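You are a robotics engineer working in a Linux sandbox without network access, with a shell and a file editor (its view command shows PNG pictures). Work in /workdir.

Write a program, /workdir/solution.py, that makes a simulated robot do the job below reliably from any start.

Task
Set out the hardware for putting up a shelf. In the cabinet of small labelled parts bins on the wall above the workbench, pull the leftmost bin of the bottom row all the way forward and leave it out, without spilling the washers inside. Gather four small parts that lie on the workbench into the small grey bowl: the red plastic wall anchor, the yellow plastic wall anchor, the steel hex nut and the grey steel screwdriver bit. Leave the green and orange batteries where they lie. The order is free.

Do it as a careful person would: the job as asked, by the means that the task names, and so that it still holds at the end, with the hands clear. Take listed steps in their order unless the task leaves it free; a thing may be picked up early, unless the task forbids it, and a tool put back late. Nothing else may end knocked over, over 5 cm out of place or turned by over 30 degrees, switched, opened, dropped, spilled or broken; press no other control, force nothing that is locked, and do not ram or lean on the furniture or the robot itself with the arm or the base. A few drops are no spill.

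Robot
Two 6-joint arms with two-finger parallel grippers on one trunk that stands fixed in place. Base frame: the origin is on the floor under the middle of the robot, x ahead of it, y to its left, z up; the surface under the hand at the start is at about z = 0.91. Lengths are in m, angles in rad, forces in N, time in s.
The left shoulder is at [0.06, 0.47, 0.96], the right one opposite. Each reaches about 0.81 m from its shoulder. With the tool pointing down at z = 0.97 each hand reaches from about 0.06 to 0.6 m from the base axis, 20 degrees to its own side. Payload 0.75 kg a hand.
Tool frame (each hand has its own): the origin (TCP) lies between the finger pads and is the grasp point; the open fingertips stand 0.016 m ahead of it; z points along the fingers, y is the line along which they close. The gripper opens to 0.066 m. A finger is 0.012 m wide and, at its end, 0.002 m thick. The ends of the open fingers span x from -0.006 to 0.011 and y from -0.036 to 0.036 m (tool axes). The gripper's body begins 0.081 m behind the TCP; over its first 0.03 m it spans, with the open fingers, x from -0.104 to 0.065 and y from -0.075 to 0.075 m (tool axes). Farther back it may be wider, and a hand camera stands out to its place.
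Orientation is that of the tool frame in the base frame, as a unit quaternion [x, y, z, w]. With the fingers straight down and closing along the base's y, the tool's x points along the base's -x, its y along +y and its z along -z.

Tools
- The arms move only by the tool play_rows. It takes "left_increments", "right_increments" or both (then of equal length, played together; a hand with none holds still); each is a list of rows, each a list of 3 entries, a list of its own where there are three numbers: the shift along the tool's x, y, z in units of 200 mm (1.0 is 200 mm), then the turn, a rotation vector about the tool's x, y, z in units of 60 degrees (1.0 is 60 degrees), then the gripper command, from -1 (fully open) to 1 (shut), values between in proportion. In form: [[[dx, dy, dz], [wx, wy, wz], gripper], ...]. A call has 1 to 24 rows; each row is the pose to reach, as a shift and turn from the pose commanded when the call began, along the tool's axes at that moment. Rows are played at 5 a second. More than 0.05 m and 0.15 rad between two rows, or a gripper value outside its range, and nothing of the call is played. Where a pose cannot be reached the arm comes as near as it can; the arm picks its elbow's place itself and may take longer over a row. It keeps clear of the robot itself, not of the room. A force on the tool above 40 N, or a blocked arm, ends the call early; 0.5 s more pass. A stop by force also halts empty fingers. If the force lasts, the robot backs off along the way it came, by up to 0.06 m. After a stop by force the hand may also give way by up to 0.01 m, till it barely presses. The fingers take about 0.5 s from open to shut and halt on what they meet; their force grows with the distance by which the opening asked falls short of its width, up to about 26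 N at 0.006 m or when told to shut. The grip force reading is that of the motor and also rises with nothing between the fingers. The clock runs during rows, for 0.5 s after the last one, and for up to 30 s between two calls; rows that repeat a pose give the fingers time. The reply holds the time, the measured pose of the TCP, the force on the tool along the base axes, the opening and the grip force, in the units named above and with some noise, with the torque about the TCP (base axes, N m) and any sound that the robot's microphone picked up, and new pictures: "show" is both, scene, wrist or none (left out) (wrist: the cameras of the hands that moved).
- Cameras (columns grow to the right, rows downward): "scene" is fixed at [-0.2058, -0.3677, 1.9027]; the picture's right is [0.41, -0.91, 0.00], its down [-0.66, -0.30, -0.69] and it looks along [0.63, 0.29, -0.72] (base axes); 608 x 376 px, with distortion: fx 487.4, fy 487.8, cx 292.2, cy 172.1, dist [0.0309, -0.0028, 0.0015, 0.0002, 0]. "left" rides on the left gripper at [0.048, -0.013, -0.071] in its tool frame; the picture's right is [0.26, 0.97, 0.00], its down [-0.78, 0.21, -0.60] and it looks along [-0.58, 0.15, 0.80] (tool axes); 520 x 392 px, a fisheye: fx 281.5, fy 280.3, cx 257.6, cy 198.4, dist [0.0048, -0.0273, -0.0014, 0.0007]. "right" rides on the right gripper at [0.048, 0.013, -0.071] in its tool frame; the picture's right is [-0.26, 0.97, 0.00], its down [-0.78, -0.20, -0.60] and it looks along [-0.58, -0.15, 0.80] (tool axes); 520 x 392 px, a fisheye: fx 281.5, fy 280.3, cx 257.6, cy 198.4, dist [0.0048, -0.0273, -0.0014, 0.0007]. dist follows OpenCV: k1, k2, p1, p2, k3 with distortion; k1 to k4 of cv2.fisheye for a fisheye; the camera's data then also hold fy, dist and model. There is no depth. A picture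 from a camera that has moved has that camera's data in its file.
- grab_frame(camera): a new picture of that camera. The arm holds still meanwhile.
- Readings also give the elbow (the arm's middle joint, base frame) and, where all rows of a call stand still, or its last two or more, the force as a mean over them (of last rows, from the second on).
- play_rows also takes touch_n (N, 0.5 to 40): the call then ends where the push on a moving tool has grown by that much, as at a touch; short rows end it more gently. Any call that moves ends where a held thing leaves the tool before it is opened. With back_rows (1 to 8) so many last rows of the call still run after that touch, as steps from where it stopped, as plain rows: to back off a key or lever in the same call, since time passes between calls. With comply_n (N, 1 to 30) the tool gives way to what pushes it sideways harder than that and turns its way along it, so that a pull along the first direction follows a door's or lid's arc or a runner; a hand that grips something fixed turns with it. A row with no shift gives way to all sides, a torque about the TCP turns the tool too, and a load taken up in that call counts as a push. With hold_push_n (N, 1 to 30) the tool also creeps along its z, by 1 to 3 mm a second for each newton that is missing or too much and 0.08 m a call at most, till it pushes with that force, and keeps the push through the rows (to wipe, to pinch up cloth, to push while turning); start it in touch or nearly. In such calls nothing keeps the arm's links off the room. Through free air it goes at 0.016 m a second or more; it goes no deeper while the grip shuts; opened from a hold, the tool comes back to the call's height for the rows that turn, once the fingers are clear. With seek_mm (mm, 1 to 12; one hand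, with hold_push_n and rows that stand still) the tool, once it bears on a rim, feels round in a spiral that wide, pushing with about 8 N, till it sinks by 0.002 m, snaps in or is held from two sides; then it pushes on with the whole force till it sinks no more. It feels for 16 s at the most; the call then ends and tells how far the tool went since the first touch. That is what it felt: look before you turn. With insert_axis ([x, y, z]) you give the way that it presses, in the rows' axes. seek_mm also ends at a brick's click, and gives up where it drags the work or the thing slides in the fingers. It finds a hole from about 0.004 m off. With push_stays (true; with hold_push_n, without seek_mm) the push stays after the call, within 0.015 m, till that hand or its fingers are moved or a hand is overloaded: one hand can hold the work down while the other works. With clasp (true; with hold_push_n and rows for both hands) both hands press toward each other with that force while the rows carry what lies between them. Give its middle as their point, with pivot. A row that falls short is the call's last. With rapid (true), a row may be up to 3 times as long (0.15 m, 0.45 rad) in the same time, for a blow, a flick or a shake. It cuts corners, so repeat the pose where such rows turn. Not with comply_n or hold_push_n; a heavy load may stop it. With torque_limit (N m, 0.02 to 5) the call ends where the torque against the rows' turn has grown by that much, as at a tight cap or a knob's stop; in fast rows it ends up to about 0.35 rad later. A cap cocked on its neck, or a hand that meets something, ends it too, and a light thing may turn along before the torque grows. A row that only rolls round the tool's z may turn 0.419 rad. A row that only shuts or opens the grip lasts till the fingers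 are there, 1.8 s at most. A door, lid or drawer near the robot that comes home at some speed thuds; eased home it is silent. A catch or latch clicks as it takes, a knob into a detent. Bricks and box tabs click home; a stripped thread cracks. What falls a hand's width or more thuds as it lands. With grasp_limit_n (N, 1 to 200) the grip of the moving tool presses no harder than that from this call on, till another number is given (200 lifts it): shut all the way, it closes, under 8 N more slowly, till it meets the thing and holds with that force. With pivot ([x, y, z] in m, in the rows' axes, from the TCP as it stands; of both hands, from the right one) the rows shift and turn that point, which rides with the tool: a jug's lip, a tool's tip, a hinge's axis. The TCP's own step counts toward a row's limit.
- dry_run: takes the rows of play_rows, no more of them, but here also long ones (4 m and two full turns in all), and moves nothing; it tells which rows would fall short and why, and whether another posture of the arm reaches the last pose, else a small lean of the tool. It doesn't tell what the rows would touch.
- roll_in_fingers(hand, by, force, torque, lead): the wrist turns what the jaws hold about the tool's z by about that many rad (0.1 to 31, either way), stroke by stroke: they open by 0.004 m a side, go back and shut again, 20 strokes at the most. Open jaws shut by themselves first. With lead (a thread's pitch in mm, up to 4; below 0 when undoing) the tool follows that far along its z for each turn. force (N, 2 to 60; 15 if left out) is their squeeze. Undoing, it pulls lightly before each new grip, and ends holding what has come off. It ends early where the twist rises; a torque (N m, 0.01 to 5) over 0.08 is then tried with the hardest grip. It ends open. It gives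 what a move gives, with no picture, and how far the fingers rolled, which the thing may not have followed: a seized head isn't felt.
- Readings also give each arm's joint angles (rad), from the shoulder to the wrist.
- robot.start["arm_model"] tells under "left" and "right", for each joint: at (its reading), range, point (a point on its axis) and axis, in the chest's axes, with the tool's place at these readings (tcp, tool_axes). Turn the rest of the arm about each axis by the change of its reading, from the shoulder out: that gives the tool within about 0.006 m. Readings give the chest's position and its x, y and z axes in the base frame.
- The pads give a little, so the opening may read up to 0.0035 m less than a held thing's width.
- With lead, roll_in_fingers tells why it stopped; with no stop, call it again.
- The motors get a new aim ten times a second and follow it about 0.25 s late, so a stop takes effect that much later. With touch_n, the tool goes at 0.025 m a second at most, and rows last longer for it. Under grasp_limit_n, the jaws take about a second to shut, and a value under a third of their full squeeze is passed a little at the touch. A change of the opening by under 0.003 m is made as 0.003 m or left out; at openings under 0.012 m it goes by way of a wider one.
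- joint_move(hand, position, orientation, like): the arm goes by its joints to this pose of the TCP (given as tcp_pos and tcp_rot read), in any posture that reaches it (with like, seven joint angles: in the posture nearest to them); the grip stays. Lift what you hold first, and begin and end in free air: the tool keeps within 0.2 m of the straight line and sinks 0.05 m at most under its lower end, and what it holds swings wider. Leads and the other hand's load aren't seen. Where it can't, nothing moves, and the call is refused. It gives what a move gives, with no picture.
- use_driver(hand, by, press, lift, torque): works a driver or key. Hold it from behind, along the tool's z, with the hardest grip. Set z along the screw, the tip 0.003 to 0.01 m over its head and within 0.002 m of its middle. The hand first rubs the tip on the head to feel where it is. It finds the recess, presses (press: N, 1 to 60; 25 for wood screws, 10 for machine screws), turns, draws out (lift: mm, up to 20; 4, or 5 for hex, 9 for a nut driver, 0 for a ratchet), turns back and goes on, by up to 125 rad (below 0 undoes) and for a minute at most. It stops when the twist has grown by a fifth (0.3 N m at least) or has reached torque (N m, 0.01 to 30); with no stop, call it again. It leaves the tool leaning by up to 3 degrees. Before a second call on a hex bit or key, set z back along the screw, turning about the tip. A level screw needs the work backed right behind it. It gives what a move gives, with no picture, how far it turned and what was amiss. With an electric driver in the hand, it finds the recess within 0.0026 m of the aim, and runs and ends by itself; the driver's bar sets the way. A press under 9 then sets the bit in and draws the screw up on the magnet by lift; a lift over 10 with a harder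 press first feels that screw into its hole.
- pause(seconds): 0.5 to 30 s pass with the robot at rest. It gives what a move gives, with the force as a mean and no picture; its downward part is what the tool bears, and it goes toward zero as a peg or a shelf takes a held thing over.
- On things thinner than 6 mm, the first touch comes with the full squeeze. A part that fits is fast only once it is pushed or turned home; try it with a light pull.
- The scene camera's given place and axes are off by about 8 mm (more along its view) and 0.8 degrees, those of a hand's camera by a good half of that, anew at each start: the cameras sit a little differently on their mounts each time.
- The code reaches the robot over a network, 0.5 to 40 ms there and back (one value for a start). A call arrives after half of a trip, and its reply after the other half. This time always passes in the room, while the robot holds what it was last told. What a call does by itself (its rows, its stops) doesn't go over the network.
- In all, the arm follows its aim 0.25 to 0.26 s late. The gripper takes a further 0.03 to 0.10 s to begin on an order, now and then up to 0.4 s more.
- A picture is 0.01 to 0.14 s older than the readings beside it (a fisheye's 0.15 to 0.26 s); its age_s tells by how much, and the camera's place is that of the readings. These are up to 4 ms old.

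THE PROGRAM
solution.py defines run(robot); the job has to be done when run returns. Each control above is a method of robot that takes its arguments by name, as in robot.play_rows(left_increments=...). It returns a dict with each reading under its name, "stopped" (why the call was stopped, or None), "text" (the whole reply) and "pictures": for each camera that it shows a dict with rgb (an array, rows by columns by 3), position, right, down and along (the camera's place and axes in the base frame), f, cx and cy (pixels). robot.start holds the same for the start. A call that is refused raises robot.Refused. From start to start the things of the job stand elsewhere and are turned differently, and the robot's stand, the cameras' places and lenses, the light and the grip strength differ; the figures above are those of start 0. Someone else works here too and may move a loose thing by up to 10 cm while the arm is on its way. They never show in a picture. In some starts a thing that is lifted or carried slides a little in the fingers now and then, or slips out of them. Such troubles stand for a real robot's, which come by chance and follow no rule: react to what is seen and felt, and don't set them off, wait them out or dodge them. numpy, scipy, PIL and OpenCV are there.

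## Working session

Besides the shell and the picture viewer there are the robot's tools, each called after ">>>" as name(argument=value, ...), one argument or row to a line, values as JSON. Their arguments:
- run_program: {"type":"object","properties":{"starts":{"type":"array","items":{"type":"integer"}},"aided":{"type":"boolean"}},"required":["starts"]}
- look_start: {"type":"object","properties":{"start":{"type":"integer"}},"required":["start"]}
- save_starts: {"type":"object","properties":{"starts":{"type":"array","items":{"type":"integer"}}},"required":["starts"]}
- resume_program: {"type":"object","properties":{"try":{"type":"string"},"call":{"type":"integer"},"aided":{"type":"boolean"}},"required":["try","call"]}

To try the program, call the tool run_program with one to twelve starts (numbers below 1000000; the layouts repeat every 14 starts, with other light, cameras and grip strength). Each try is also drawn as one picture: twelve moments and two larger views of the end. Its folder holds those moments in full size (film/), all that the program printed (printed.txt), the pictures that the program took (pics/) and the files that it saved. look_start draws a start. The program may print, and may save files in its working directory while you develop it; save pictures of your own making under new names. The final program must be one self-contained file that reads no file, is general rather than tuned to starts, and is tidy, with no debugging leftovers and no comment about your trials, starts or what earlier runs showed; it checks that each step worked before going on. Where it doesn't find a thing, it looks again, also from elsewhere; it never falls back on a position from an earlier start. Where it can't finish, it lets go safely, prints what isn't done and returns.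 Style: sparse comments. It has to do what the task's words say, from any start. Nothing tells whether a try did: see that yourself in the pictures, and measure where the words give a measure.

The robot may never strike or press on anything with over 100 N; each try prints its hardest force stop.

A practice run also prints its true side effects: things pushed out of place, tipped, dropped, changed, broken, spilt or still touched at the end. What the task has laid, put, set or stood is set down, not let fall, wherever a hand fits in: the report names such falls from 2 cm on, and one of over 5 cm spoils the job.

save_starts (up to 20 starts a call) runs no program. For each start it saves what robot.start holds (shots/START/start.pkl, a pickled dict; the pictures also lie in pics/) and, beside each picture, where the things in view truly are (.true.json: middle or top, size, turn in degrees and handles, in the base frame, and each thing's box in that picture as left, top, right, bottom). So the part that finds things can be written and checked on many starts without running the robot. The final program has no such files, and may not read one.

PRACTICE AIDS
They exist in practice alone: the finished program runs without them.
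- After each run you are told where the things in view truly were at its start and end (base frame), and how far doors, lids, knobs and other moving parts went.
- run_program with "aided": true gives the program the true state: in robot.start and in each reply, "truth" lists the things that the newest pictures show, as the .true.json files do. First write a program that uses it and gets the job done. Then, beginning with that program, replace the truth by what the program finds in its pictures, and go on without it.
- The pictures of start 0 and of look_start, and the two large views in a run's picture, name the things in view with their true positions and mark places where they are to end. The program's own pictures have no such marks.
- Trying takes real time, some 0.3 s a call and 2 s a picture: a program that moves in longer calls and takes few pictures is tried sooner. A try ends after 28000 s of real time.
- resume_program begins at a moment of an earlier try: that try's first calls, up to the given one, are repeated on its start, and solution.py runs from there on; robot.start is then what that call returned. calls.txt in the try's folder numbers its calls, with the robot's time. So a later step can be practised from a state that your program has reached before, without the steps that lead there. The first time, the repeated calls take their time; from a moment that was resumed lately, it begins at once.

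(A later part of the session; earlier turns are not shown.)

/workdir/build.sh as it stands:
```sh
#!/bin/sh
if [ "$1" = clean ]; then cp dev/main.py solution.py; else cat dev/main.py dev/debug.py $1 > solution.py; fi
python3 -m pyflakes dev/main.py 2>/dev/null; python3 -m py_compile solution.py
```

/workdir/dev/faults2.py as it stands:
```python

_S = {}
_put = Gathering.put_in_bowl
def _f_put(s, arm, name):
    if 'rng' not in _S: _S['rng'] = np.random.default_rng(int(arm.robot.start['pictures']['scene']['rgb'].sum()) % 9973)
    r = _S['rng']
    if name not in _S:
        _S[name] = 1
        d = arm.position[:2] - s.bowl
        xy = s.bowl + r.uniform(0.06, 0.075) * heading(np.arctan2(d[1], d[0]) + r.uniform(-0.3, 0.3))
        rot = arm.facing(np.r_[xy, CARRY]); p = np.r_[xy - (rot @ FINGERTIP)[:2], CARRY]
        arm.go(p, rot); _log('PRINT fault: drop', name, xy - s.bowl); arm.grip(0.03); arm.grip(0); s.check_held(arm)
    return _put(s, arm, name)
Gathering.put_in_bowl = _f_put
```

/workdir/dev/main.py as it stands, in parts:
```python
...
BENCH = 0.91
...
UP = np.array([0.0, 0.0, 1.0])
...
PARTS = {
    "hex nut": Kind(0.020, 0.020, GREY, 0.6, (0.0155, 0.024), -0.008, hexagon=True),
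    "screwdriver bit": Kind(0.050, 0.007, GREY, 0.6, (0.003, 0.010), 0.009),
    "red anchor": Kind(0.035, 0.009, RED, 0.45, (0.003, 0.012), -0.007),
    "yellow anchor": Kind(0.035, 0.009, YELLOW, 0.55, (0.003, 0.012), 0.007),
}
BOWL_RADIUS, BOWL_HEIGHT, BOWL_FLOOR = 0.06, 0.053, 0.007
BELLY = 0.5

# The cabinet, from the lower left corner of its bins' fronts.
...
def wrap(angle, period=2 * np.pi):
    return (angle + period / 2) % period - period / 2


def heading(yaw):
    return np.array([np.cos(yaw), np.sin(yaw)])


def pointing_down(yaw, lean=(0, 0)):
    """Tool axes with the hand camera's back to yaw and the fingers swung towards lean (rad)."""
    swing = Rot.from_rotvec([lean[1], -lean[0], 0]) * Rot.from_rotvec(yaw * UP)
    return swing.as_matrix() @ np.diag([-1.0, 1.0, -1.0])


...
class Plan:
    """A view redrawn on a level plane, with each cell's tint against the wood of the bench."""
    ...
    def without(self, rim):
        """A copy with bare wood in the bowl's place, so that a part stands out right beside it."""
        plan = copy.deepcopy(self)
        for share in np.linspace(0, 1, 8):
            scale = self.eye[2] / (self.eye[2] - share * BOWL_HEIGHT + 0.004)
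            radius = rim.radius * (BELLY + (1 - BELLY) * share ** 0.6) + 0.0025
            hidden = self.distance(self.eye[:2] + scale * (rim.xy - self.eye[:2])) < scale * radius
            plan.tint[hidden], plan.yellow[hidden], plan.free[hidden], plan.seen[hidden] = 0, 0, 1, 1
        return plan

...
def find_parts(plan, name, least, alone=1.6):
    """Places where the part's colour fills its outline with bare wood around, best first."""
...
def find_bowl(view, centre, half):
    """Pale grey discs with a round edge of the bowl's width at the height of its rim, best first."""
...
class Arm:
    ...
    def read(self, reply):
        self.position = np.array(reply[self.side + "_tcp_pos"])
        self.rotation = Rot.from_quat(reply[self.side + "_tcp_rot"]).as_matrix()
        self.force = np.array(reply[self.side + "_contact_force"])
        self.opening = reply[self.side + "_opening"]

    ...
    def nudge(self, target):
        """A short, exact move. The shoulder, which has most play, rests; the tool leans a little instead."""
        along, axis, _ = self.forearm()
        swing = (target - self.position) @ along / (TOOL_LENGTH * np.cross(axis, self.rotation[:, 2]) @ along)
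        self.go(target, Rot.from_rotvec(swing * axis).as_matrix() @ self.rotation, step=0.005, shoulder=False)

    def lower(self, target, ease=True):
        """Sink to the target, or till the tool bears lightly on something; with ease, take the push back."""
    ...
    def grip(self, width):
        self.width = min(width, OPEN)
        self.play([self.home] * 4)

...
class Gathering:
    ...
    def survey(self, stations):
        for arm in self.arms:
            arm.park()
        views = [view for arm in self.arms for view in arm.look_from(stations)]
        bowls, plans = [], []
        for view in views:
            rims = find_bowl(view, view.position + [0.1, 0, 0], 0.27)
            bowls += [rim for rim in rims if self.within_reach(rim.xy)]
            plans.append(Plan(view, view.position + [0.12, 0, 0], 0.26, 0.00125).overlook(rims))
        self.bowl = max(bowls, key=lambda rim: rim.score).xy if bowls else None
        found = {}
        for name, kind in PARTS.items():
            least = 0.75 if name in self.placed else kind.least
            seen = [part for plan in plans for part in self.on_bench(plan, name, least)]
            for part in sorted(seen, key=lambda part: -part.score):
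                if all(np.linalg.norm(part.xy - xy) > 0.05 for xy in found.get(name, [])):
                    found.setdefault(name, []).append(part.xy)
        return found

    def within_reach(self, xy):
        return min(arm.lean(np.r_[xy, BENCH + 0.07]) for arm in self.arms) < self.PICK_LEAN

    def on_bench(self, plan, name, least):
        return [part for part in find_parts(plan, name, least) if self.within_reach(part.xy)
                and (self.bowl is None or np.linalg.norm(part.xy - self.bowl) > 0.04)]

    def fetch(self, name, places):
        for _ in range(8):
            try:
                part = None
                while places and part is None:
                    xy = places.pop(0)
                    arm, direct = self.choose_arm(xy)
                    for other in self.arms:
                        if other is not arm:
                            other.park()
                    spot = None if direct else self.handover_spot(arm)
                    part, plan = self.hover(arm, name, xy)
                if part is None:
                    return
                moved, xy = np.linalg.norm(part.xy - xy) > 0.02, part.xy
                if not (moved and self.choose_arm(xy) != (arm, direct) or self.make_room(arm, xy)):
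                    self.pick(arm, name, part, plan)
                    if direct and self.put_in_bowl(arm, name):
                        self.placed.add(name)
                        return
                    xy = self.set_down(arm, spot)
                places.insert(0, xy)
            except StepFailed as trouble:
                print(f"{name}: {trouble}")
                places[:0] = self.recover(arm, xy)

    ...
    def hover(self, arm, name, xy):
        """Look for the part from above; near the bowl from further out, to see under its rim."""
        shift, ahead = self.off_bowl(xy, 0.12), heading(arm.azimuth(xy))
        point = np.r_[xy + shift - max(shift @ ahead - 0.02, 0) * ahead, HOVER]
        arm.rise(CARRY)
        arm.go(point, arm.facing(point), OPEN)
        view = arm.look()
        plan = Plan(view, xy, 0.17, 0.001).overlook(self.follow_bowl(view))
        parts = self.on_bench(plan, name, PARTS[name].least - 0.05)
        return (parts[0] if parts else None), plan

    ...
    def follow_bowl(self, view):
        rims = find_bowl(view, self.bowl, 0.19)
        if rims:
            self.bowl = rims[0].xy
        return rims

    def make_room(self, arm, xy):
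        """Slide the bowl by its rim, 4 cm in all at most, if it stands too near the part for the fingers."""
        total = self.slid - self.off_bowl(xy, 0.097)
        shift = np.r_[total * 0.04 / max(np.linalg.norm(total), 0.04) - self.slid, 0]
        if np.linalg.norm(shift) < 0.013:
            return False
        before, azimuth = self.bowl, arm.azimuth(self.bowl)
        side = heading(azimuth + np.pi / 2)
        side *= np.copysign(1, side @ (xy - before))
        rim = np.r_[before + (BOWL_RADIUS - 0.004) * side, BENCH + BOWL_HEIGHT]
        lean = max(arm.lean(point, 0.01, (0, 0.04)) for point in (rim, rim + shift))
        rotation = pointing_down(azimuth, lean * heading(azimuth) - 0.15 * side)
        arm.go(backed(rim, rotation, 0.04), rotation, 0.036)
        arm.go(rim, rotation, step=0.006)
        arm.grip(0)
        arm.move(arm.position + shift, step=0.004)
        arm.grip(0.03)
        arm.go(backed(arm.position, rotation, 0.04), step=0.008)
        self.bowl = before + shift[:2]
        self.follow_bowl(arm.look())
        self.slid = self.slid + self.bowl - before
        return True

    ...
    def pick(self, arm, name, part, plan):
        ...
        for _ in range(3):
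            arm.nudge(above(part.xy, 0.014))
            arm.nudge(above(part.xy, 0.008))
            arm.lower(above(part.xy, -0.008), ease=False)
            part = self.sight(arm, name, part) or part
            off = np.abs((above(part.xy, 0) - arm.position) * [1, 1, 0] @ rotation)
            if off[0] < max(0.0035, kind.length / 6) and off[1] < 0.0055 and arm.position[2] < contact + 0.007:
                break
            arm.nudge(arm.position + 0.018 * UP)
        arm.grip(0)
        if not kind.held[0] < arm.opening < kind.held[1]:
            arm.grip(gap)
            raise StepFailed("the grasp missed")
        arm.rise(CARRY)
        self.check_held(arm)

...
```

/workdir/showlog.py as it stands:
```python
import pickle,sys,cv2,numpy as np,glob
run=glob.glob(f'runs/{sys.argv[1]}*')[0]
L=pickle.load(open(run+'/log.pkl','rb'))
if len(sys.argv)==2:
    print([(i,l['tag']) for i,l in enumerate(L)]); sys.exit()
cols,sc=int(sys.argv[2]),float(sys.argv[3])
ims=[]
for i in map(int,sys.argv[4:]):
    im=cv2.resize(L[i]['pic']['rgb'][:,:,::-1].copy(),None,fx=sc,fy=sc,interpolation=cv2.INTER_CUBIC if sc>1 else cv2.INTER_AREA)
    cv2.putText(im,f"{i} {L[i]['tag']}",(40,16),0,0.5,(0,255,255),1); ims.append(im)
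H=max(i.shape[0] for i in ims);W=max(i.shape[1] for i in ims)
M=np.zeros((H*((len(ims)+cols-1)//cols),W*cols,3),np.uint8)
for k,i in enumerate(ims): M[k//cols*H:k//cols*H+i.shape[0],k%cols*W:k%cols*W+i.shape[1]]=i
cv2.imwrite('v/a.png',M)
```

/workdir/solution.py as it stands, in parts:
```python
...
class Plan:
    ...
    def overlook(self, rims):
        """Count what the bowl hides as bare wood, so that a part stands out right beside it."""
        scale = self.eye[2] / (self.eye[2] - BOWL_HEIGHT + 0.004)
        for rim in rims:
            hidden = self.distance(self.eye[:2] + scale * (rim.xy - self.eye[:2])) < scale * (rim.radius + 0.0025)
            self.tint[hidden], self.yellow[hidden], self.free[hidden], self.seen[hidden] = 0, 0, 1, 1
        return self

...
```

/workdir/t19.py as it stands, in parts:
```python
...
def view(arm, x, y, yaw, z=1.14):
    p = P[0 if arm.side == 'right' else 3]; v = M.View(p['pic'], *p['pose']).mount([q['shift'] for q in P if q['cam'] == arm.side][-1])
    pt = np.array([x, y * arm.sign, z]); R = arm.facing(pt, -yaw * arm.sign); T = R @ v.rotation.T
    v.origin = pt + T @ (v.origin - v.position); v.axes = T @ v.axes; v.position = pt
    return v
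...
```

```bash
cd /workdir && python3 - <<'E'
s=open('dev/main.py').read()
def rep(a,b):
    global s
    assert s.count(a)==1,(s.count(a),a)
    s=s.replace(a,b)
rep("BELLY = 0.5\n","")
rep("(BELLY + (1 - BELLY) * share ** 0.6)","(0.4 + 0.6 * share ** 0.6)")
a=s.index("        bowls, plans = [], []"); b=s.index("    def within_reach")
s=s[:a]+'''        looks = [(Plan(view, view.position + [0.12, 0, 0], 0.26, 0.00125),
                  find_bowl(view, view.position + [0.1, 0, 0], 0.27)) for view in views]
        bowls = [rim for _, rims in looks for rim in rims if self.within_reach(rim.xy)]
        self.bowl = max(bowls, key=lambda rim: rim.score).xy if bowls else None
        found = {}
        for name, kind in PARTS.items():
            for part in self.on_bench(looks, name, 0.75 if name in self.placed else kind.least):
                if all(np.linalg.norm(part.xy - xy) > 0.05 for xy in found.get(name, [])):
                    found.setdefault(name, []).append(part.xy)
        return found

'''+s[b:]
a=s.index("    def on_bench"); b=s.index("    def fetch")
s=s[:a]+'''    def on_bench(self, looks, name, least):
        """Sightings of the part, best first. One that is not in the open is sought right beside the bowl."""
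        seen = [part for plan, _ in looks for part in find_parts(plan, name, least) if self.within_reach(part.xy)
                and (self.bowl is None or np.linalg.norm(part.xy - self.bowl) > 0.045)]
        if not seen and name not in self.placed:
            seen = [part for plan, rims in looks for rim in rims for part in find_parts(plan.without(rim), name, 0.5)
                    if 0.04 < np.linalg.norm(part.xy - rim.xy) < 0.09]
        return sorted(seen, key=lambda part: -part.score)

'''+s[b:]
rep('''        plan = Plan(view, xy, 0.17, 0.001).overlook(self.follow_bowl(view))
        parts = self.on_bench(plan, name, PARTS[name].least - 0.05)
''','''        plan = Plan(view, xy, 0.17, 0.001)
        parts = self.on_bench([(plan, self.follow_bowl(view))], name, PARTS[name].least - 0.05)
''')
open('dev/main.py','w').write(s)
E
./build.sh dev/faults2.py; awk 'length>120' dev/main.py; sed -n '/    def fetch/,/    def bowl_lean/p' dev/main.py
```

```text
    def fetch(self, name, places):
        for _ in range(8):
            try:
                part = None
                while places and part is None:
                    xy = places.pop(0)
                    arm, direct = self.choose_arm(xy)
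                    for other in self.arms:
                        if other is not arm:
                            other.park()
                    spot = None if direct else self.handover_spot(arm)
                    part, plan = self.hover(arm, name, xy)
                if part is None:
                    return
                moved, xy = np.linalg.norm(part.xy - xy) > 0.02, part.xy
                if not (moved and self.choose_arm(xy) != (arm, direct) or self.make_room(arm, xy)):
                    self.pick(arm, name, part, plan)
                    if direct and self.put_in_bowl(arm, name):
                        self.placed.add(name)
                        return
                    xy = self.set_down(arm, spot)
                places.insert(0, xy)
            except StepFailed as trouble:
                print(f"{name}: {trouble}")
                places[:0] = self.recover(arm, xy)

    def bowl_lean(self, arm):
```

>>> run_program(
  starts=[1004,1008,1010],
)

```text
start 1004: the program ran to its end; ended at 891 s after 689 calls; force stops 1, the hardest at 40 N; side effects: hex nut on the floor; picture: runs/017_start1004/film.png
truly, at the start (base frame, m): grommets drawer middle [0.826, -0.474, 1.146], slid to 0.0 (shut 0.0, open 0.09); wall anchor middle [0.392, 0.11, 0.914], turned -149.0 degrees; small bowl middle [0.348, -0.002, 0.937], turned 75.0 degrees; wall anchor middle [0.334, 0.254, 0.914], turned -179.0 degrees; hex nut middle [0.413, -0.335, 0.914], turned 0.0 degrees; driver bit middle [0.33, -0.217, 0.914], turned 139.0 degrees; dehydrator dial middle [0.528, 0.58, 1.12], turned to 0.0 degrees (shut 0.0, open 120.0); empty can middle [0.635, -0.51, 0.975], turned 30.0 degrees; empty can middle [0.635, -0.42, 0.975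], turned -110.0 degrees; AA battery middle [0.508, -0.231, 0.917], turned -16.0 degrees; AA battery middle [0.471, -0.18, 0.917], turned -66.0 degrees; top drying tray middle [0.642, 0.68, 1.029], slid to 0.0 (shut 0.0, open 0.2); recycling crate middle [0.68, -0.51, 0.97], turned -90.0 degrees; middle drying tray middle [0.642, 0.68, 0.967], slid to 0.0 (shut 0.0, open 0.2); spare drill battery middle [0.495, 0.13, 0.934], turned -85.0 degrees
truly, at the end (base frame, m): grommets drawer middle [0.736, -0.474, 1.146], slid to 0.09 (shut 0.0, open 0.09); wall anchor middle [0.304, -0.011, 0.921], turned -131.0 degrees; small bowl middle [0.309, -0.005, 0.937], turned 53.0 degrees; wall anchor middle [0.321, 0.003, 0.924], turned -151.0 degrees; driver bit middle [0.305, 0.013, 0.92], turned -73.0 degrees; dehydrator dial middle [0.528, 0.58, 1.12], turned to 0.0 degrees (shut 0.0, open 120.0); left bracket screw head middle [0.38, -0.65, 0.97], turned to 0.0 degrees (shut 0.0, open 360.0); left bracket screw middle [0.38, -0.65, 0.96], slid to 0.0 (shut 0.0, open 0.016); middle bracket screw head middle [0.38, -0.71, 0.97], turned to 0.0 degrees (shut 0.0, open 360.0); middle bracket screw middle [0.38, -0.71, 0.96], slid to 0.0 (shut 0.0, open 0.016); right bracket screw head middle [0.38, -0.77, 0.954], turned to 0.0 degrees (shut 0.0, open 360.0); empty can middle [0.635, -0.51, 0.975], turned 30.0 degrees; empty can middle [0.635, -0.42, 0.975], turned -110.0 degrees; AA battery middle [0.508, -0.231, 0.917], turned -16.0 degrees; flat washer middle [0.709, -0.474, 1.134], turned -180.0 degrees; AA battery middle [0.471, -0.18, 0.917], turned -66.0 degrees
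truly, parts that move: grommets drawer slides from 0 (shut) to 90 (open) mm: 0 at the start, 0 to 90 on the way, 90 at the end; dehydrator dial turns from 0 (shut) to 120 (open) degrees: 0 at the start, 0 to 0 on the way, 0 at the end; top drying tray slides from 0 (shut) to 200 (open) mm: 0 at the start, 0 to 0 on the way, 0 at the end; middle drying tray slides from 0 (shut) to 200 (open) mm: 0 at the start, 0 to 0 on the way, 0 at the end; middle bracket screw head turns from 0 (shut) to 360 (open) degrees: 0 at the start, 0 to 0 on the way, 0 at the end; test key slides from 0 (shut) to 2 (open) mm: -0 at the start, -0 to -0 on the way, -0 at the end; workbench top drawer slides from 0 (shut) to 420 (open) mm: 0 at the start, 0 to 0 on the way, 0 at the end; left bracket screw head turns from 0 (shut) to 360 (open) degrees: 0 at the start, 0 to 0 on the way, 0 at the end
hex nut: it slipped from the fingers
hex nut: the grasp missed
hex nut: the grasp missed
hex nut: the grasp missed
hex nut: the grasp missed
hex nut: the grasp missed
hex nut: the grasp missed
hex nut: the grasp missed
screwdriver bit: it slipped from the fingers
red anchor: the grasp missed
red anchor: it slipped from the fingers
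red anchor: the grasp missed
red anchor: it slipped from the fingers
red anchor: the grasp missed
yellow anchor: it slipped from the fingers
hex nut: the grasp missed
hex nut: the grasp missed
red anchor: the grasp missed
hex nut: the grasp missed
Not done: the hex nut is not known to be in the bowl.

start 1008: the program ran to its end; ended at 458 s after 320 calls; force stops 0; side effects: none; picture: runs/017_start1008/film.png
truly, at the start (base frame, m): grommets drawer middle [0.826, -0.474, 1.146], slid to 0.0 (shut 0.0, open 0.09); wall anchor middle [0.274, 0.031, 0.914], turned 142.0 degrees; small bowl middle [0.381, -0.07, 0.937], turned -175.0 degrees; wall anchor middle [0.291, 0.177, 0.914], turned -153.0 degrees; hex nut middle [0.469, -0.23, 0.914], turned -4.0 degrees; driver bit middle [0.362, -0.185, 0.914], turned -83.0 degrees; dehydrator dial middle [0.528, 0.58, 1.12], turned to 0.0 degrees (shut 0.0, open 120.0); empty can middle [0.635, -0.51, 0.975], turned 30.0 degrees; empty can middle [0.635, -0.42, 0.975], turned -110.0 degrees; AA battery middle [0.508, -0.231, 0.917], turned -16.0 degrees; AA battery middle [0.471, -0.18, 0.917], turned -66.0 degrees; top drying tray middle [0.642, 0.68, 1.029], slid to 0.0 (shut 0.0, open 0.2); recycling crate middle [0.68, -0.51, 0.97], turned -90.0 degrees; middle drying tray middle [0.642, 0.68, 0.967], slid to 0.0 (shut 0.0, open 0.2)
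truly, at the end (base frame, m): grommets drawer middle [0.736, -0.474, 1.146], slid to 0.09 (shut 0.0, open 0.09); small bowl middle [0.375, -0.046, 0.937], turned -174.0 degrees; wall anchor middle [0.38, -0.038, 0.928], turned 28.0 degrees; hex nut middle [0.379, -0.053, 0.921], turned -38.0 degrees; driver bit middle [0.366, -0.046, 0.92], turned -41.0 degrees; dehydrator dial middle [0.528, 0.58, 1.12], turned to 0.0 degrees (shut 0.0, open 120.0); empty can middle [0.635, -0.51, 0.975], turned 30.0 degrees; empty can middle [0.635, -0.42, 0.975], turned -110.0 degrees; AA battery middle [0.508, -0.231, 0.917], turned -16.0 degrees; flat washer middle [0.709, -0.474, 1.134], turned -180.0 degrees; AA battery middle [0.471, -0.18, 0.917], turned -66.0 degrees; top drying tray middle [0.642, 0.68, 1.029], slid to 0.0 (shut 0.0, open 0.2); recycling crate middle [0.68, -0.51, 0.97], turned -90.0 degrees; middle drying tray middle [0.642, 0.68, 0.967], slid to 0.0 (shut 0.0, open 0.2); flat washer middle [0.739, -0.474, 1.134], turned 180.0 degrees
truly, parts that move: grommets drawer slides from 0 (shut) to 90 (open) mm: 0 at the start, 0 to 90 on the way, 90 at the end; dehydrator dial turns from 0 (shut) to 120 (open) degrees: 0 at the start, 0 to 0 on the way, 0 at the end; top drying tray slides from 0 (shut) to 200 (open) mm: 0 at the start, 0 to 0 on the way, 0 at the end; middle drying tray slides from 0 (shut) to 200 (open) mm: 0 at the start, 0 to 0 on the way, 0 at the end; right bracket screw head turns from 0 (shut) to 360 (open) degrees: 0 at the start, 0 to 0 on the way, 0 at the end; test key slides from 0 (shut) to 2 (open) mm: -0 at the start, -0 to -0 on the way, -0 at the end; workbench top drawer slides from 0 (shut) to 420 (open) mm: 0 at the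 start, 0 to 0 on the way, 0 at the end; left bracket screw head turns from 0 (shut) to 360 (open) degrees: 0 at the start, 0 to 0 on the way, 0 at the end
hex nut: it slipped from the fingers
screwdriver bit: it slipped from the fingers
red anchor: it slipped from the fingers
yellow anchor: it slipped from the fingers
Not done: the red anchor is not known to be in the bowl.

start 1010: the program ran to its end; ended at 385 s after 298 calls; force stops 0; side effects: none; picture: runs/017_start1010/film.png
truly, at the start (base frame, m): grommets drawer middle [0.826, -0.474, 1.146], slid to 0.0 (shut 0.0, open 0.09); wall anchor middle [0.274, 0.105, 0.914], turned 176.0 degrees; small bowl middle [0.369, -0.036, 0.937], turned -48.0 degrees; wall anchor middle [0.428, 0.236, 0.914], turned 12.0 degrees; hex nut middle [0.272, -0.419, 0.914], turned 149.0 degrees; driver bit middle [0.275, -0.317, 0.914], turned -9.0 degrees; dehydrator dial middle [0.528, 0.58, 1.12], turned to 0.0 degrees (shut 0.0, open 120.0); middle bracket screw head middle [0.38, -0.71, 0.97], turned to 0.0 degrees (shut 0.0, open 360.0); empty can middle [0.635, -0.51, 0.975], turned 30.0 degrees; empty can middle [0.635, -0.42, 0.975], turned -110.0 degrees; AA battery middle [0.508, -0.231, 0.917], turned -16.0 degrees; AA battery middle [0.471, -0.18, 0.917], turned -66.0 degrees; top drying tray middle [0.642, 0.68, 1.029], slid to 0.0 (shut 0.0, open 0.2); recycling crate middle [0.68, -0.51, 0.97], turned -90.0 degrees; middle drying tray middle [0.642, 0.68, 0.967], slid to 0.0 (shut 0.0, open 0.2)
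truly, at the end (base frame, m): grommets drawer middle [0.736, -0.474, 1.146], slid to 0.09 (shut 0.0, open 0.09); wall anchor middle [0.378, -0.044, 0.927], turned -147.0 degrees; small bowl middle [0.387, -0.045, 0.937], turned -49.0 degrees; wall anchor middle [0.394, -0.039, 0.928], turned 32.0 degrees; hex nut middle [0.395, -0.055, 0.921], turned 145.0 degrees; driver bit middle [0.381, -0.038, 0.92], turned -42.0 degrees; dehydrator dial middle [0.528, 0.58, 1.12], turned to 0.0 degrees (shut 0.0, open 120.0); left bracket screw head middle [0.38, -0.65, 0.97], turned to 0.0 degrees (shut 0.0, open 360.0); middle bracket screw head middle [0.38, -0.71, 0.97], turned to 0.0 degrees (shut 0.0, open 360.0); empty can middle [0.635, -0.51, 0.975], turned 30.0 degrees; empty can middle [0.635, -0.42, 0.975], turned -110.0 degrees; AA battery middle [0.508, -0.231, 0.917], turned -16.0 degrees; AA battery middle [0.471, -0.18, 0.917], turned -66.0 degrees; top drying tray middle [0.642, 0.68, 1.029], slid to 0.0 (shut 0.0, open 0.2); recycling crate middle [0.68, -0.51, 0.97], turned -90.0 degrees; flat washer middle [0.739, -0.474, 1.134], turned 180.0 degrees
truly, parts that move: grommets drawer slides from 0 (shut) to 90 (open) mm: 0 at the start, 0 to 90 on the way, 90 at the end; dehydrator dial turns from 0 (shut) to 120 (open) degrees: 0 at the start, 0 to 0 on the way, 0 at the end; middle bracket screw head turns from 0 (shut) to 360 (open) degrees: 0 at the start, 0 to 0 on the way, 0 at the end; top drying tray slides from 0 (shut) to 200 (open) mm: 0 at the start, 0 to 0 on the way, 0 at the end; middle drying tray slides from 0 (shut) to 200 (open) mm: 0 at the start, 0 to 0 on the way, 0 at the end; right bracket screw head turns from 0 (shut) to 360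 (open) degrees: 0 at the start, 0 to 0 on the way, 0 at the end; test key slides from 0 (shut) to 2 (open) mm: -0 at the start, -0 to -0 on the way, -0 at the end; left bracket screw head turns from 0 (shut) to 360 (open) degrees: 0 at the start, 0 to 0 on the way, 0 at the end
hex nut: it slipped from the fingers
screwdriver bit: it slipped from the fingers
red anchor: it slipped from the fingers
yellow anchor: it slipped from the fingers
Done: the four parts are in the bowl and the bin is out.
```

```bash
cd /workdir && python3 summ.py 017 | grep -v '^$' | cut -c1-200 | grep -v "it slipped\|grasp missed"; grep -n "PIC\|PRINT\|make_room" runs/017_start1004/log.txt | grep -v "sight\|survey" | cut -c1-130 | head -50
```

```text
== 017_start1004
 | 33 r hex 0.92 z927 L2 d411 op20.6
   PRINT fault: drop hex nut [ 0.0194 -0.0605]
 | 53 r hex 0.57 z928 L2 d509 op6.9
 | 71 r hex 0.46 z928 L3 d507 op6.9
 | 88 r hex 0.57 z928 L2 d509 op6.9
 | 105 r hex 0.53 z928 L2 d507 op6.8
 | 122 r hex 0.53 z928 L1 d513 op6.9
 | 139 r hex 0.69 z928 L1 d515 op0.0
 | 157 r hex 0.67 z928 L3 d497 op6.8
 | 174 r scr 0.88 z928 L2 d403 op5.1
   PRINT fault: drop screwdriver bit [-0.0192 -0.072 ]
 | 202 r scr 0.68 z929 L1 d512 op5.1 put z939 L15 | 242 l red 0.91 z929 L14 d492 op0.0
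 | 265 l red 0.85 z924 L14 d489 op7.2
   PRINT fault: drop red anchor [0.0537 0.0353]
 | 311 l red 0.78 z928 L20 d462 op0.0
   332 grip<pick [397.4, 105.7, 927.4]  STOP stopped in row 1 (left hand): the force on the tool passed its limit at 40 N (the readings are from afte
 | 332 l red 0.91 z927 L11 d507 op6.0
 | 364 l red 0.90 z926 L20 d479 op0.0
 | 384 l yel 0.94 z926 L5 d374 op6.7
   PRINT fault: drop yellow anchor [-0.0039  0.0744]
 | 405 l yel 0.96 z925 L4 d426 op7.4 put z940 L0 | 454 r hex 0.50 z928 L2 d491 op6.8
 | 471 r hex 0.70 z928 L2 d487 op0.0
 | 517 l red 0.93 z927 L21 d532 op0.0
 | 538 l red 0.93 z925 L17 d534 op6.4 put z941 L2 | 592 r hex 0.64 z929 L3 d423 op0.0
 | tab [743.6, -485.0, 1156.8] L75 op27.3 drawn 90.6 F32
   PRINT Not done: the hex nut is not known to be in the bowl.
== 017_start1008
 | 35 r hex 0.91 z926 L2 d503 op20.6
   PRINT fault: drop hex nut [ 0.026  -0.0688]
 | 66 r hex 0.91 z926 L4 d501 op20.6 put z937 L2 | 97 r scr 0.94 z926 L3 d442 op5.3
   PRINT fault: drop screwdriver bit [-0.0142 -0.0595]
 | 118 r scr 0.68 z929 L25 d398 op5.6 put z942 L2 | 153 l red 0.86 z926 L1 d514 op6.6
   PRINT fault: drop red anchor [-0.0551  0.0356]
 | 190 l yel 0.88 z926 L3 d407 op7.7
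   PRINT fault: drop yellow anchor [-0.0093  0.0699]
 | 211 l yel 0.94 z927 L10 d509 op6.6 put z944 L19 | tab [744.6, -475.9, 1153.1] L75 op27.3 drawn 91.0 F28
   PRINT Not done: the red anchor is not known to be in the bowl.
== 017_start1010
 | 34 r hex 0.90 z927 L3 d270 op20.5
   PRINT fault: drop hex nut [ 0.0003 -0.0628]
 | 63 r hex 0.94 z929 L11 d479 op20.5 put z938 L8 | 93 r scr 0.95 z927 L4 d302 op5.0
   PRINT fault: drop screwdriver bit [-0.0261 -0.0685]
 | 114 r scr 0.73 z927 L2 d462 op5.8 put z943 L9 | 150 l red 0.80 z927 L3 d448 op6.7
   PRINT fault: drop red anchor [-0.0507  0.0349]
 | 171 l red 0.90 z927 L6 d493 op7.4 put z944 L11 | 201 l yel 0.87 z927 L3 d462 op6.2
   PRINT fault: drop yellow anchor [0.0041 0.0736]
 | 231 l yel 0.86 z927 L15 d506 op7.4 put z948 L20 | tab [749.8, -476.6, 1146.0] L75 op27.4 drawn 90.5 F27
68:20 PIC 8 hover<fetch 
88:PRINT fault: drop hex nut [ 0.0194 -0.0605]
91:PRINT hex nut: it slipped from the fingers
93:39 PIC 12 hover<fetch 
115:PRINT hex nut: the grasp missed
118:57 PIC 16 hover<fetch 
142:PRINT hex nut: the grasp missed
145:75 PIC 20 hover<fetch 
168:PRINT hex nut: the grasp missed
171:92 PIC 24 hover<fetch 
194:PRINT hex nut: the grasp missed
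197:109 PIC 28 hover<fetch 
220:PRINT hex nut: the grasp missed
223:126 PIC 32 hover<fetch 
246:PRINT hex nut: the grasp missed
249:143 PIC 36 hover<fetch 
273:PRINT hex nut: the grasp missed
276:161 PIC 40 hover<fetch 
299:PRINT fault: drop screwdriver bit [-0.0192 -0.072 ]
302:PRINT screwdriver bit: it slipped from the fingers
304:180 PIC 44 hover<fetch 
309:181 r make_room<fetch t226 [380.5 -24.5 997.2] e [-3.  -3.9 -5.8] L [-1 -1  1] lean 17 d553 F [-22   0  -6] 0.0356 
310:182 r make_room<fetch t228 [386.1  -6.9 962. ] e [ 2.4  0.6 -1. ] L [ 1 -1 -1] lean 18 d551 F [-3 -1  2] 0.0356 
311:183 r grip<make_room t229 [386.7  -5.9 961.1] e [ 3.   1.6 -1.9] L [ 1 -1 -1] lean 19 d551 F [13 -2 11] 0.0067 
312:184 r make_room<fetch t232 [391.9  15.8 967.6] e [-0.4  0.2  6.5] L [ 1 -1  1] lean 19 d570 F [-28  -1  -1] 0.0053 
313:185 r grip<make_room t233 [391.2  16.9 963.1] e [-1.1  1.3  2. ] L [ 1 -1  1] lean 19 d570 F [-8 -1  1] 0.0302 
314:186 r make_room<fetch t235 [ 389.5    3.7 1005.6] e [-1.5 -0.1  2.5] L [-1  1  1] lean 19 d573 F [-3  0 -9] 0.0302 
315:187 PIC 45 make_room<fetch 
320:189 PIC 46 hover<fetch 
343:205 PIC 50 put_in_bowl<_f_put 
349:207 PIC 51 put_in_bowl<_f_put 
368:223 PIC 52 hover<fetch 
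396:PRINT red anchor: the grasp missed
399:246 PIC 56 hover<fetch 
427:PRINT fault: drop red anchor [0.0537 0.0353]
430:PRINT red anchor: it slipped from the fingers
432:271 PIC 60 hover<fetch 
435:273 PIC 61 hover<fetch 
438:274 l make_room<fetch t335 [390.3  96.8 997.3] e [-1.   1.8 -5.7] L [-1 -1  1] lean 9 d558 F [-24  -1  -7] 0.036 
439:275 l make_room<fetch t337 [386.1  90.5 970.1] e [-0.2 -1.1  7.1] L [-1  1 -1] lean 9 d544 F [22  1  6] 0.036 
440:276 l grip<make_room t338 [383.9  89.3 969.9] e [-2.4 -2.3  6.9] L [-1  1 -1] lean 9 d542 F [21  0  5] 0.0034 
441:277 l make_room<fetch t340 [376.6  75.1 970.9] e [7.8 4.9 1. ] L [-1 -1  1] lean 9 d547 F [-22   5   0] 0.0034 
442:278 l grip<make_room t342 [371.1  70.7 963.8] e [ 2.3  0.5 -6.1] L [-1 -1  1] lean 9 d546 F [-14   0  -3] 0.0304 
443:279 l make_room<fetch t344 [ 375.1   73.7 1002. ] e [-1.  -0.4 -1.8] L [ 1 -1  1] lean 9 d563 F [-25  -1  -8] 0.0304 
444:280 PIC 62 make_room<fetch 
450:283 PIC 63 hover<fetch 
454:284 l make_room<fetch t349 [ 379.3  100.3 1000.5] e [ 0.9  2.3 -2.5] L [-1 -1 -1] lean 8 d549 F [6 0 8] 0.036 
455:285 l make_room<fetch t352 [376.7  97.9 969.9] e [3.3 3.2 6.9] L [-1 -1 -1] lean 9 d534 F [11  5 20] 0.0356 
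456:286 l grip<make_room t353 [374.4  95.2 964.9] e [1.  0.5 1.9] L [-1 -1 -1] lean 8 d534 F [4 2 9] 0.0 
457:287 l make_room<fetch t355 [365.   88.3 972.3] e [1.5 2.1 7.4] L [-1  1 -1] lean 8 d532 F [17  4  9] 0.0 
```

```bash
cd /workdir && python3 showlog.py 017_start1004 3 1 12 13 15 52 55 63 && cp v/a.png v/b.png; grep -n "PIC\|PRINT\|make_room\|find_parts red" runs/017_start1008/log.txt | awk '/drop red/{f=1} f' | grep -v "sight\|survey" | cut -c1-130 | head -36
```

```text
254:PRINT fault: drop red anchor [-0.0551  0.0356]
257:PRINT red anchor: it slipped from the fingers
261:161 PIC 34 hover<fetch 
269:165 PIC 35 hover<fetch 
276:169 PIC 36 hover<fetch 
282:171 PIC 37 hover<fetch 
288:173 PIC 38 hover<fetch 
293:176 PIC 39 hover<fetch 
317:PRINT fault: drop yellow anchor [-0.0093  0.0699]
320:PRINT yellow anchor: it slipped from the fingers
322:196 PIC 43 hover<fetch 
347:214 PIC 47 put_in_bowl<_f_put 
351:216 PIC 48 put_in_bowl<_f_put 
512:287 PIC 75 look_for_cabinet<try_from 
515:289 PIC 76 take_tab<try_from 
518:291 PIC 77 take_tab<try_from 
549:PRINT Not done: the red anchor is not known to be in the bowl.
```

View /workdir/v/b.png

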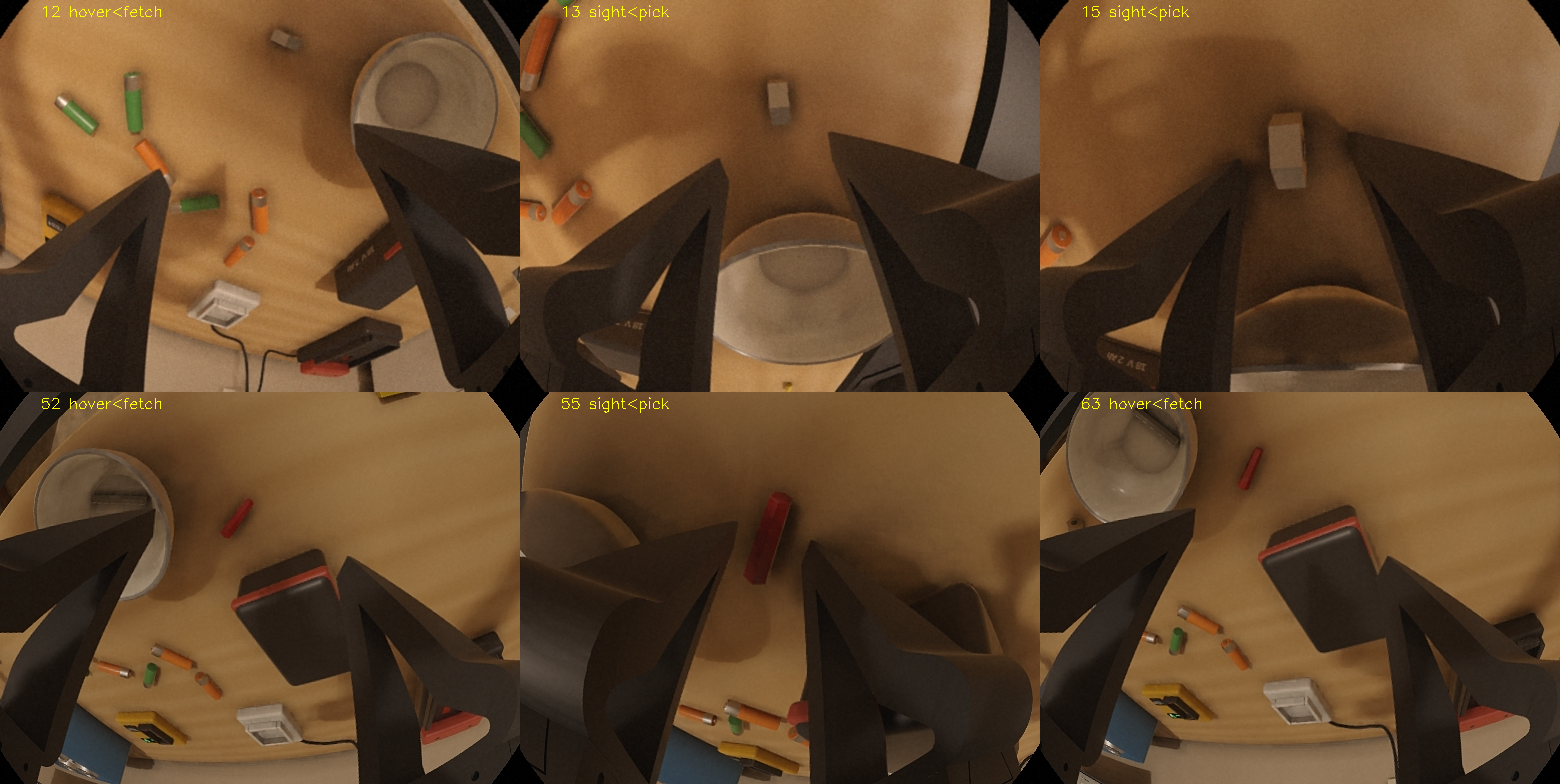

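```bash
cd /workdir && python3 showlog.py 017_start1008 3 1 34 35 36 38 48 56
```

```text
(no output)
```

View /workdir/v/a.png

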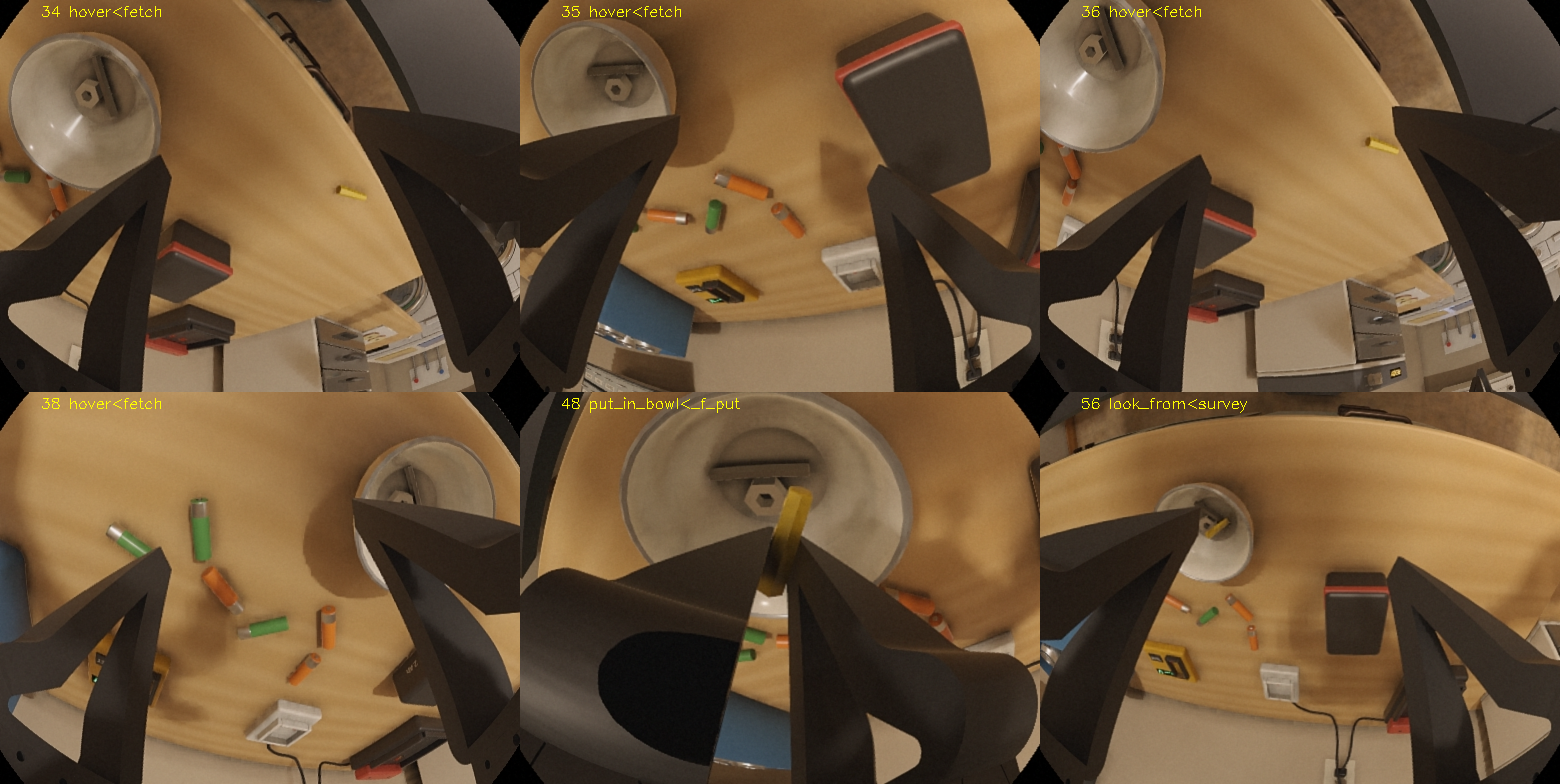

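View /workdir/runs/017_start1008/film.png

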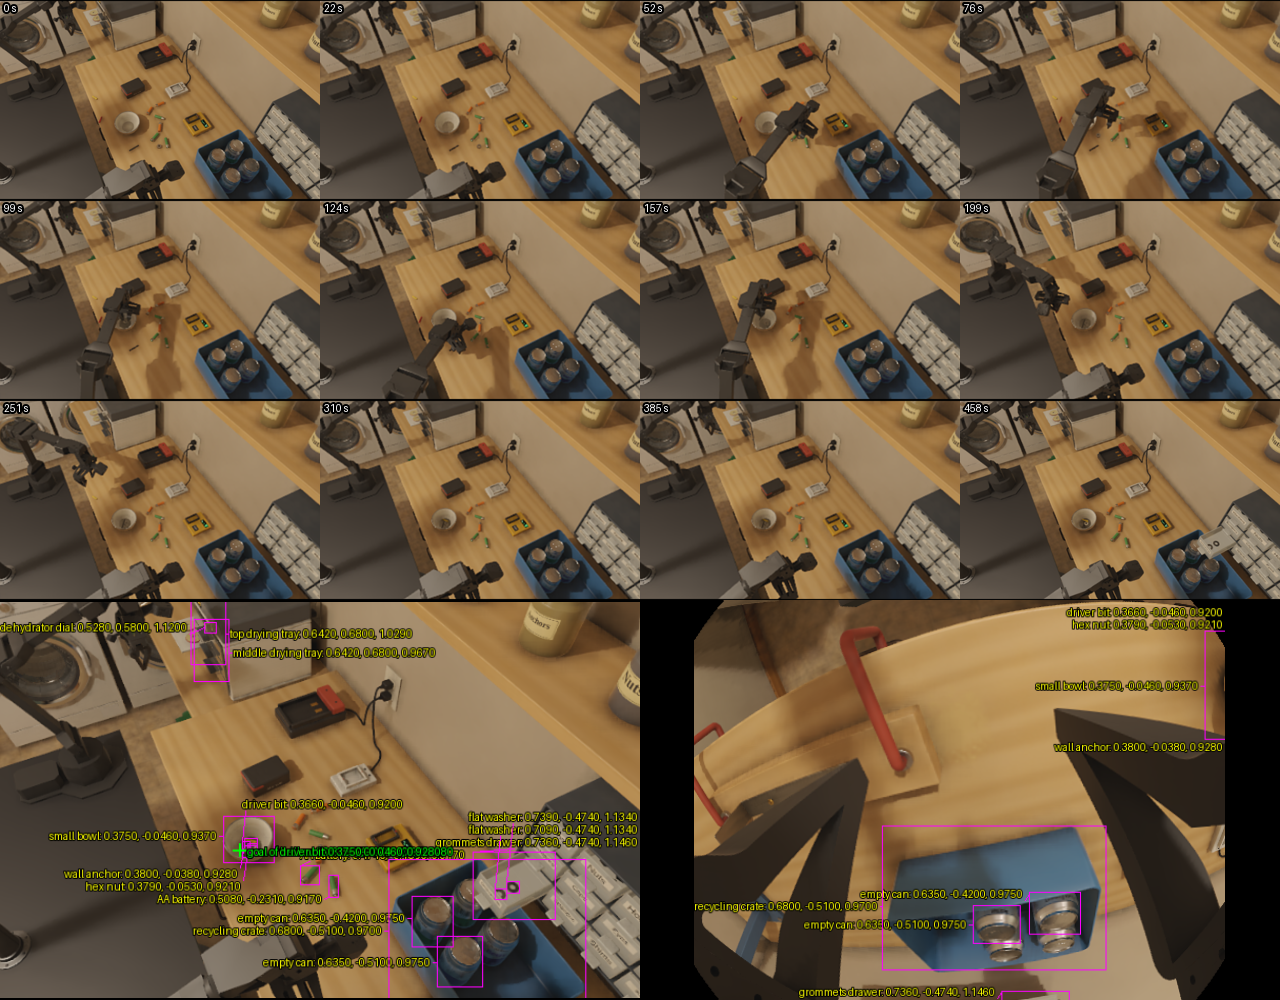

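```bash
cd /workdir && python3 - <<'E'
s=open('dev/main.py').read()
def rep(a,b):
    global s
    assert s.count(a)==1,(s.count(a),a)
    s=s.replace(a,b)
rep("(0.0155, 0.024)","(0.005, 0.024)")
rep('''            arm.nudge(arm.position + 0.018 * UP)
        arm.grip(0)
''','''            arm.nudge(arm.position + 0.018 * UP)
        if abs(rotation[2, 1]) > 0.1 and not kind.hexagon:
            # Closing lifts the lower finger of a tilted hand off the bench.
            arm.grip(0.013)
            arm.lower(arm.position - 0.006 * UP, ease=False)
        arm.grip(0)
''')
rep('''        side = heading(azimuth + np.pi / 2)
        side *= np.copysign(1, side @ (xy - before))
        rim = np.r_[before + (BOWL_RADIUS - 0.004) * side, BENCH + BOWL_HEIGHT]
        lean = max(arm.lean(point, 0.01, (0, 0.04)) for point in (rim, rim + shift))
        rotation = pointing_down(azimuth, lean * heading(azimuth) - 0.15 * side)
''','''        across = wrap(np.arctan2(shift[1], shift[0]) - azimuth, np.pi)
        inward = heading(azimuth + across)
        rim = np.r_[before - (BOWL_RADIUS - 0.004) * inward, BENCH + BOWL_HEIGHT]
        lean = max(arm.lean(point, 0.01, (0, 0.04)) for point in (rim, rim + shift))
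        yaw = azimuth + wrap(across + np.pi / 2, np.pi)
        rotation = pointing_down(yaw, lean * heading(azimuth) + 0.15 * inward)
''')
open('dev/main.py','w').write(s)
E
./build.sh dev/faults2.py; awk 'length>120' dev/main.py
```

```text
(no output)
```

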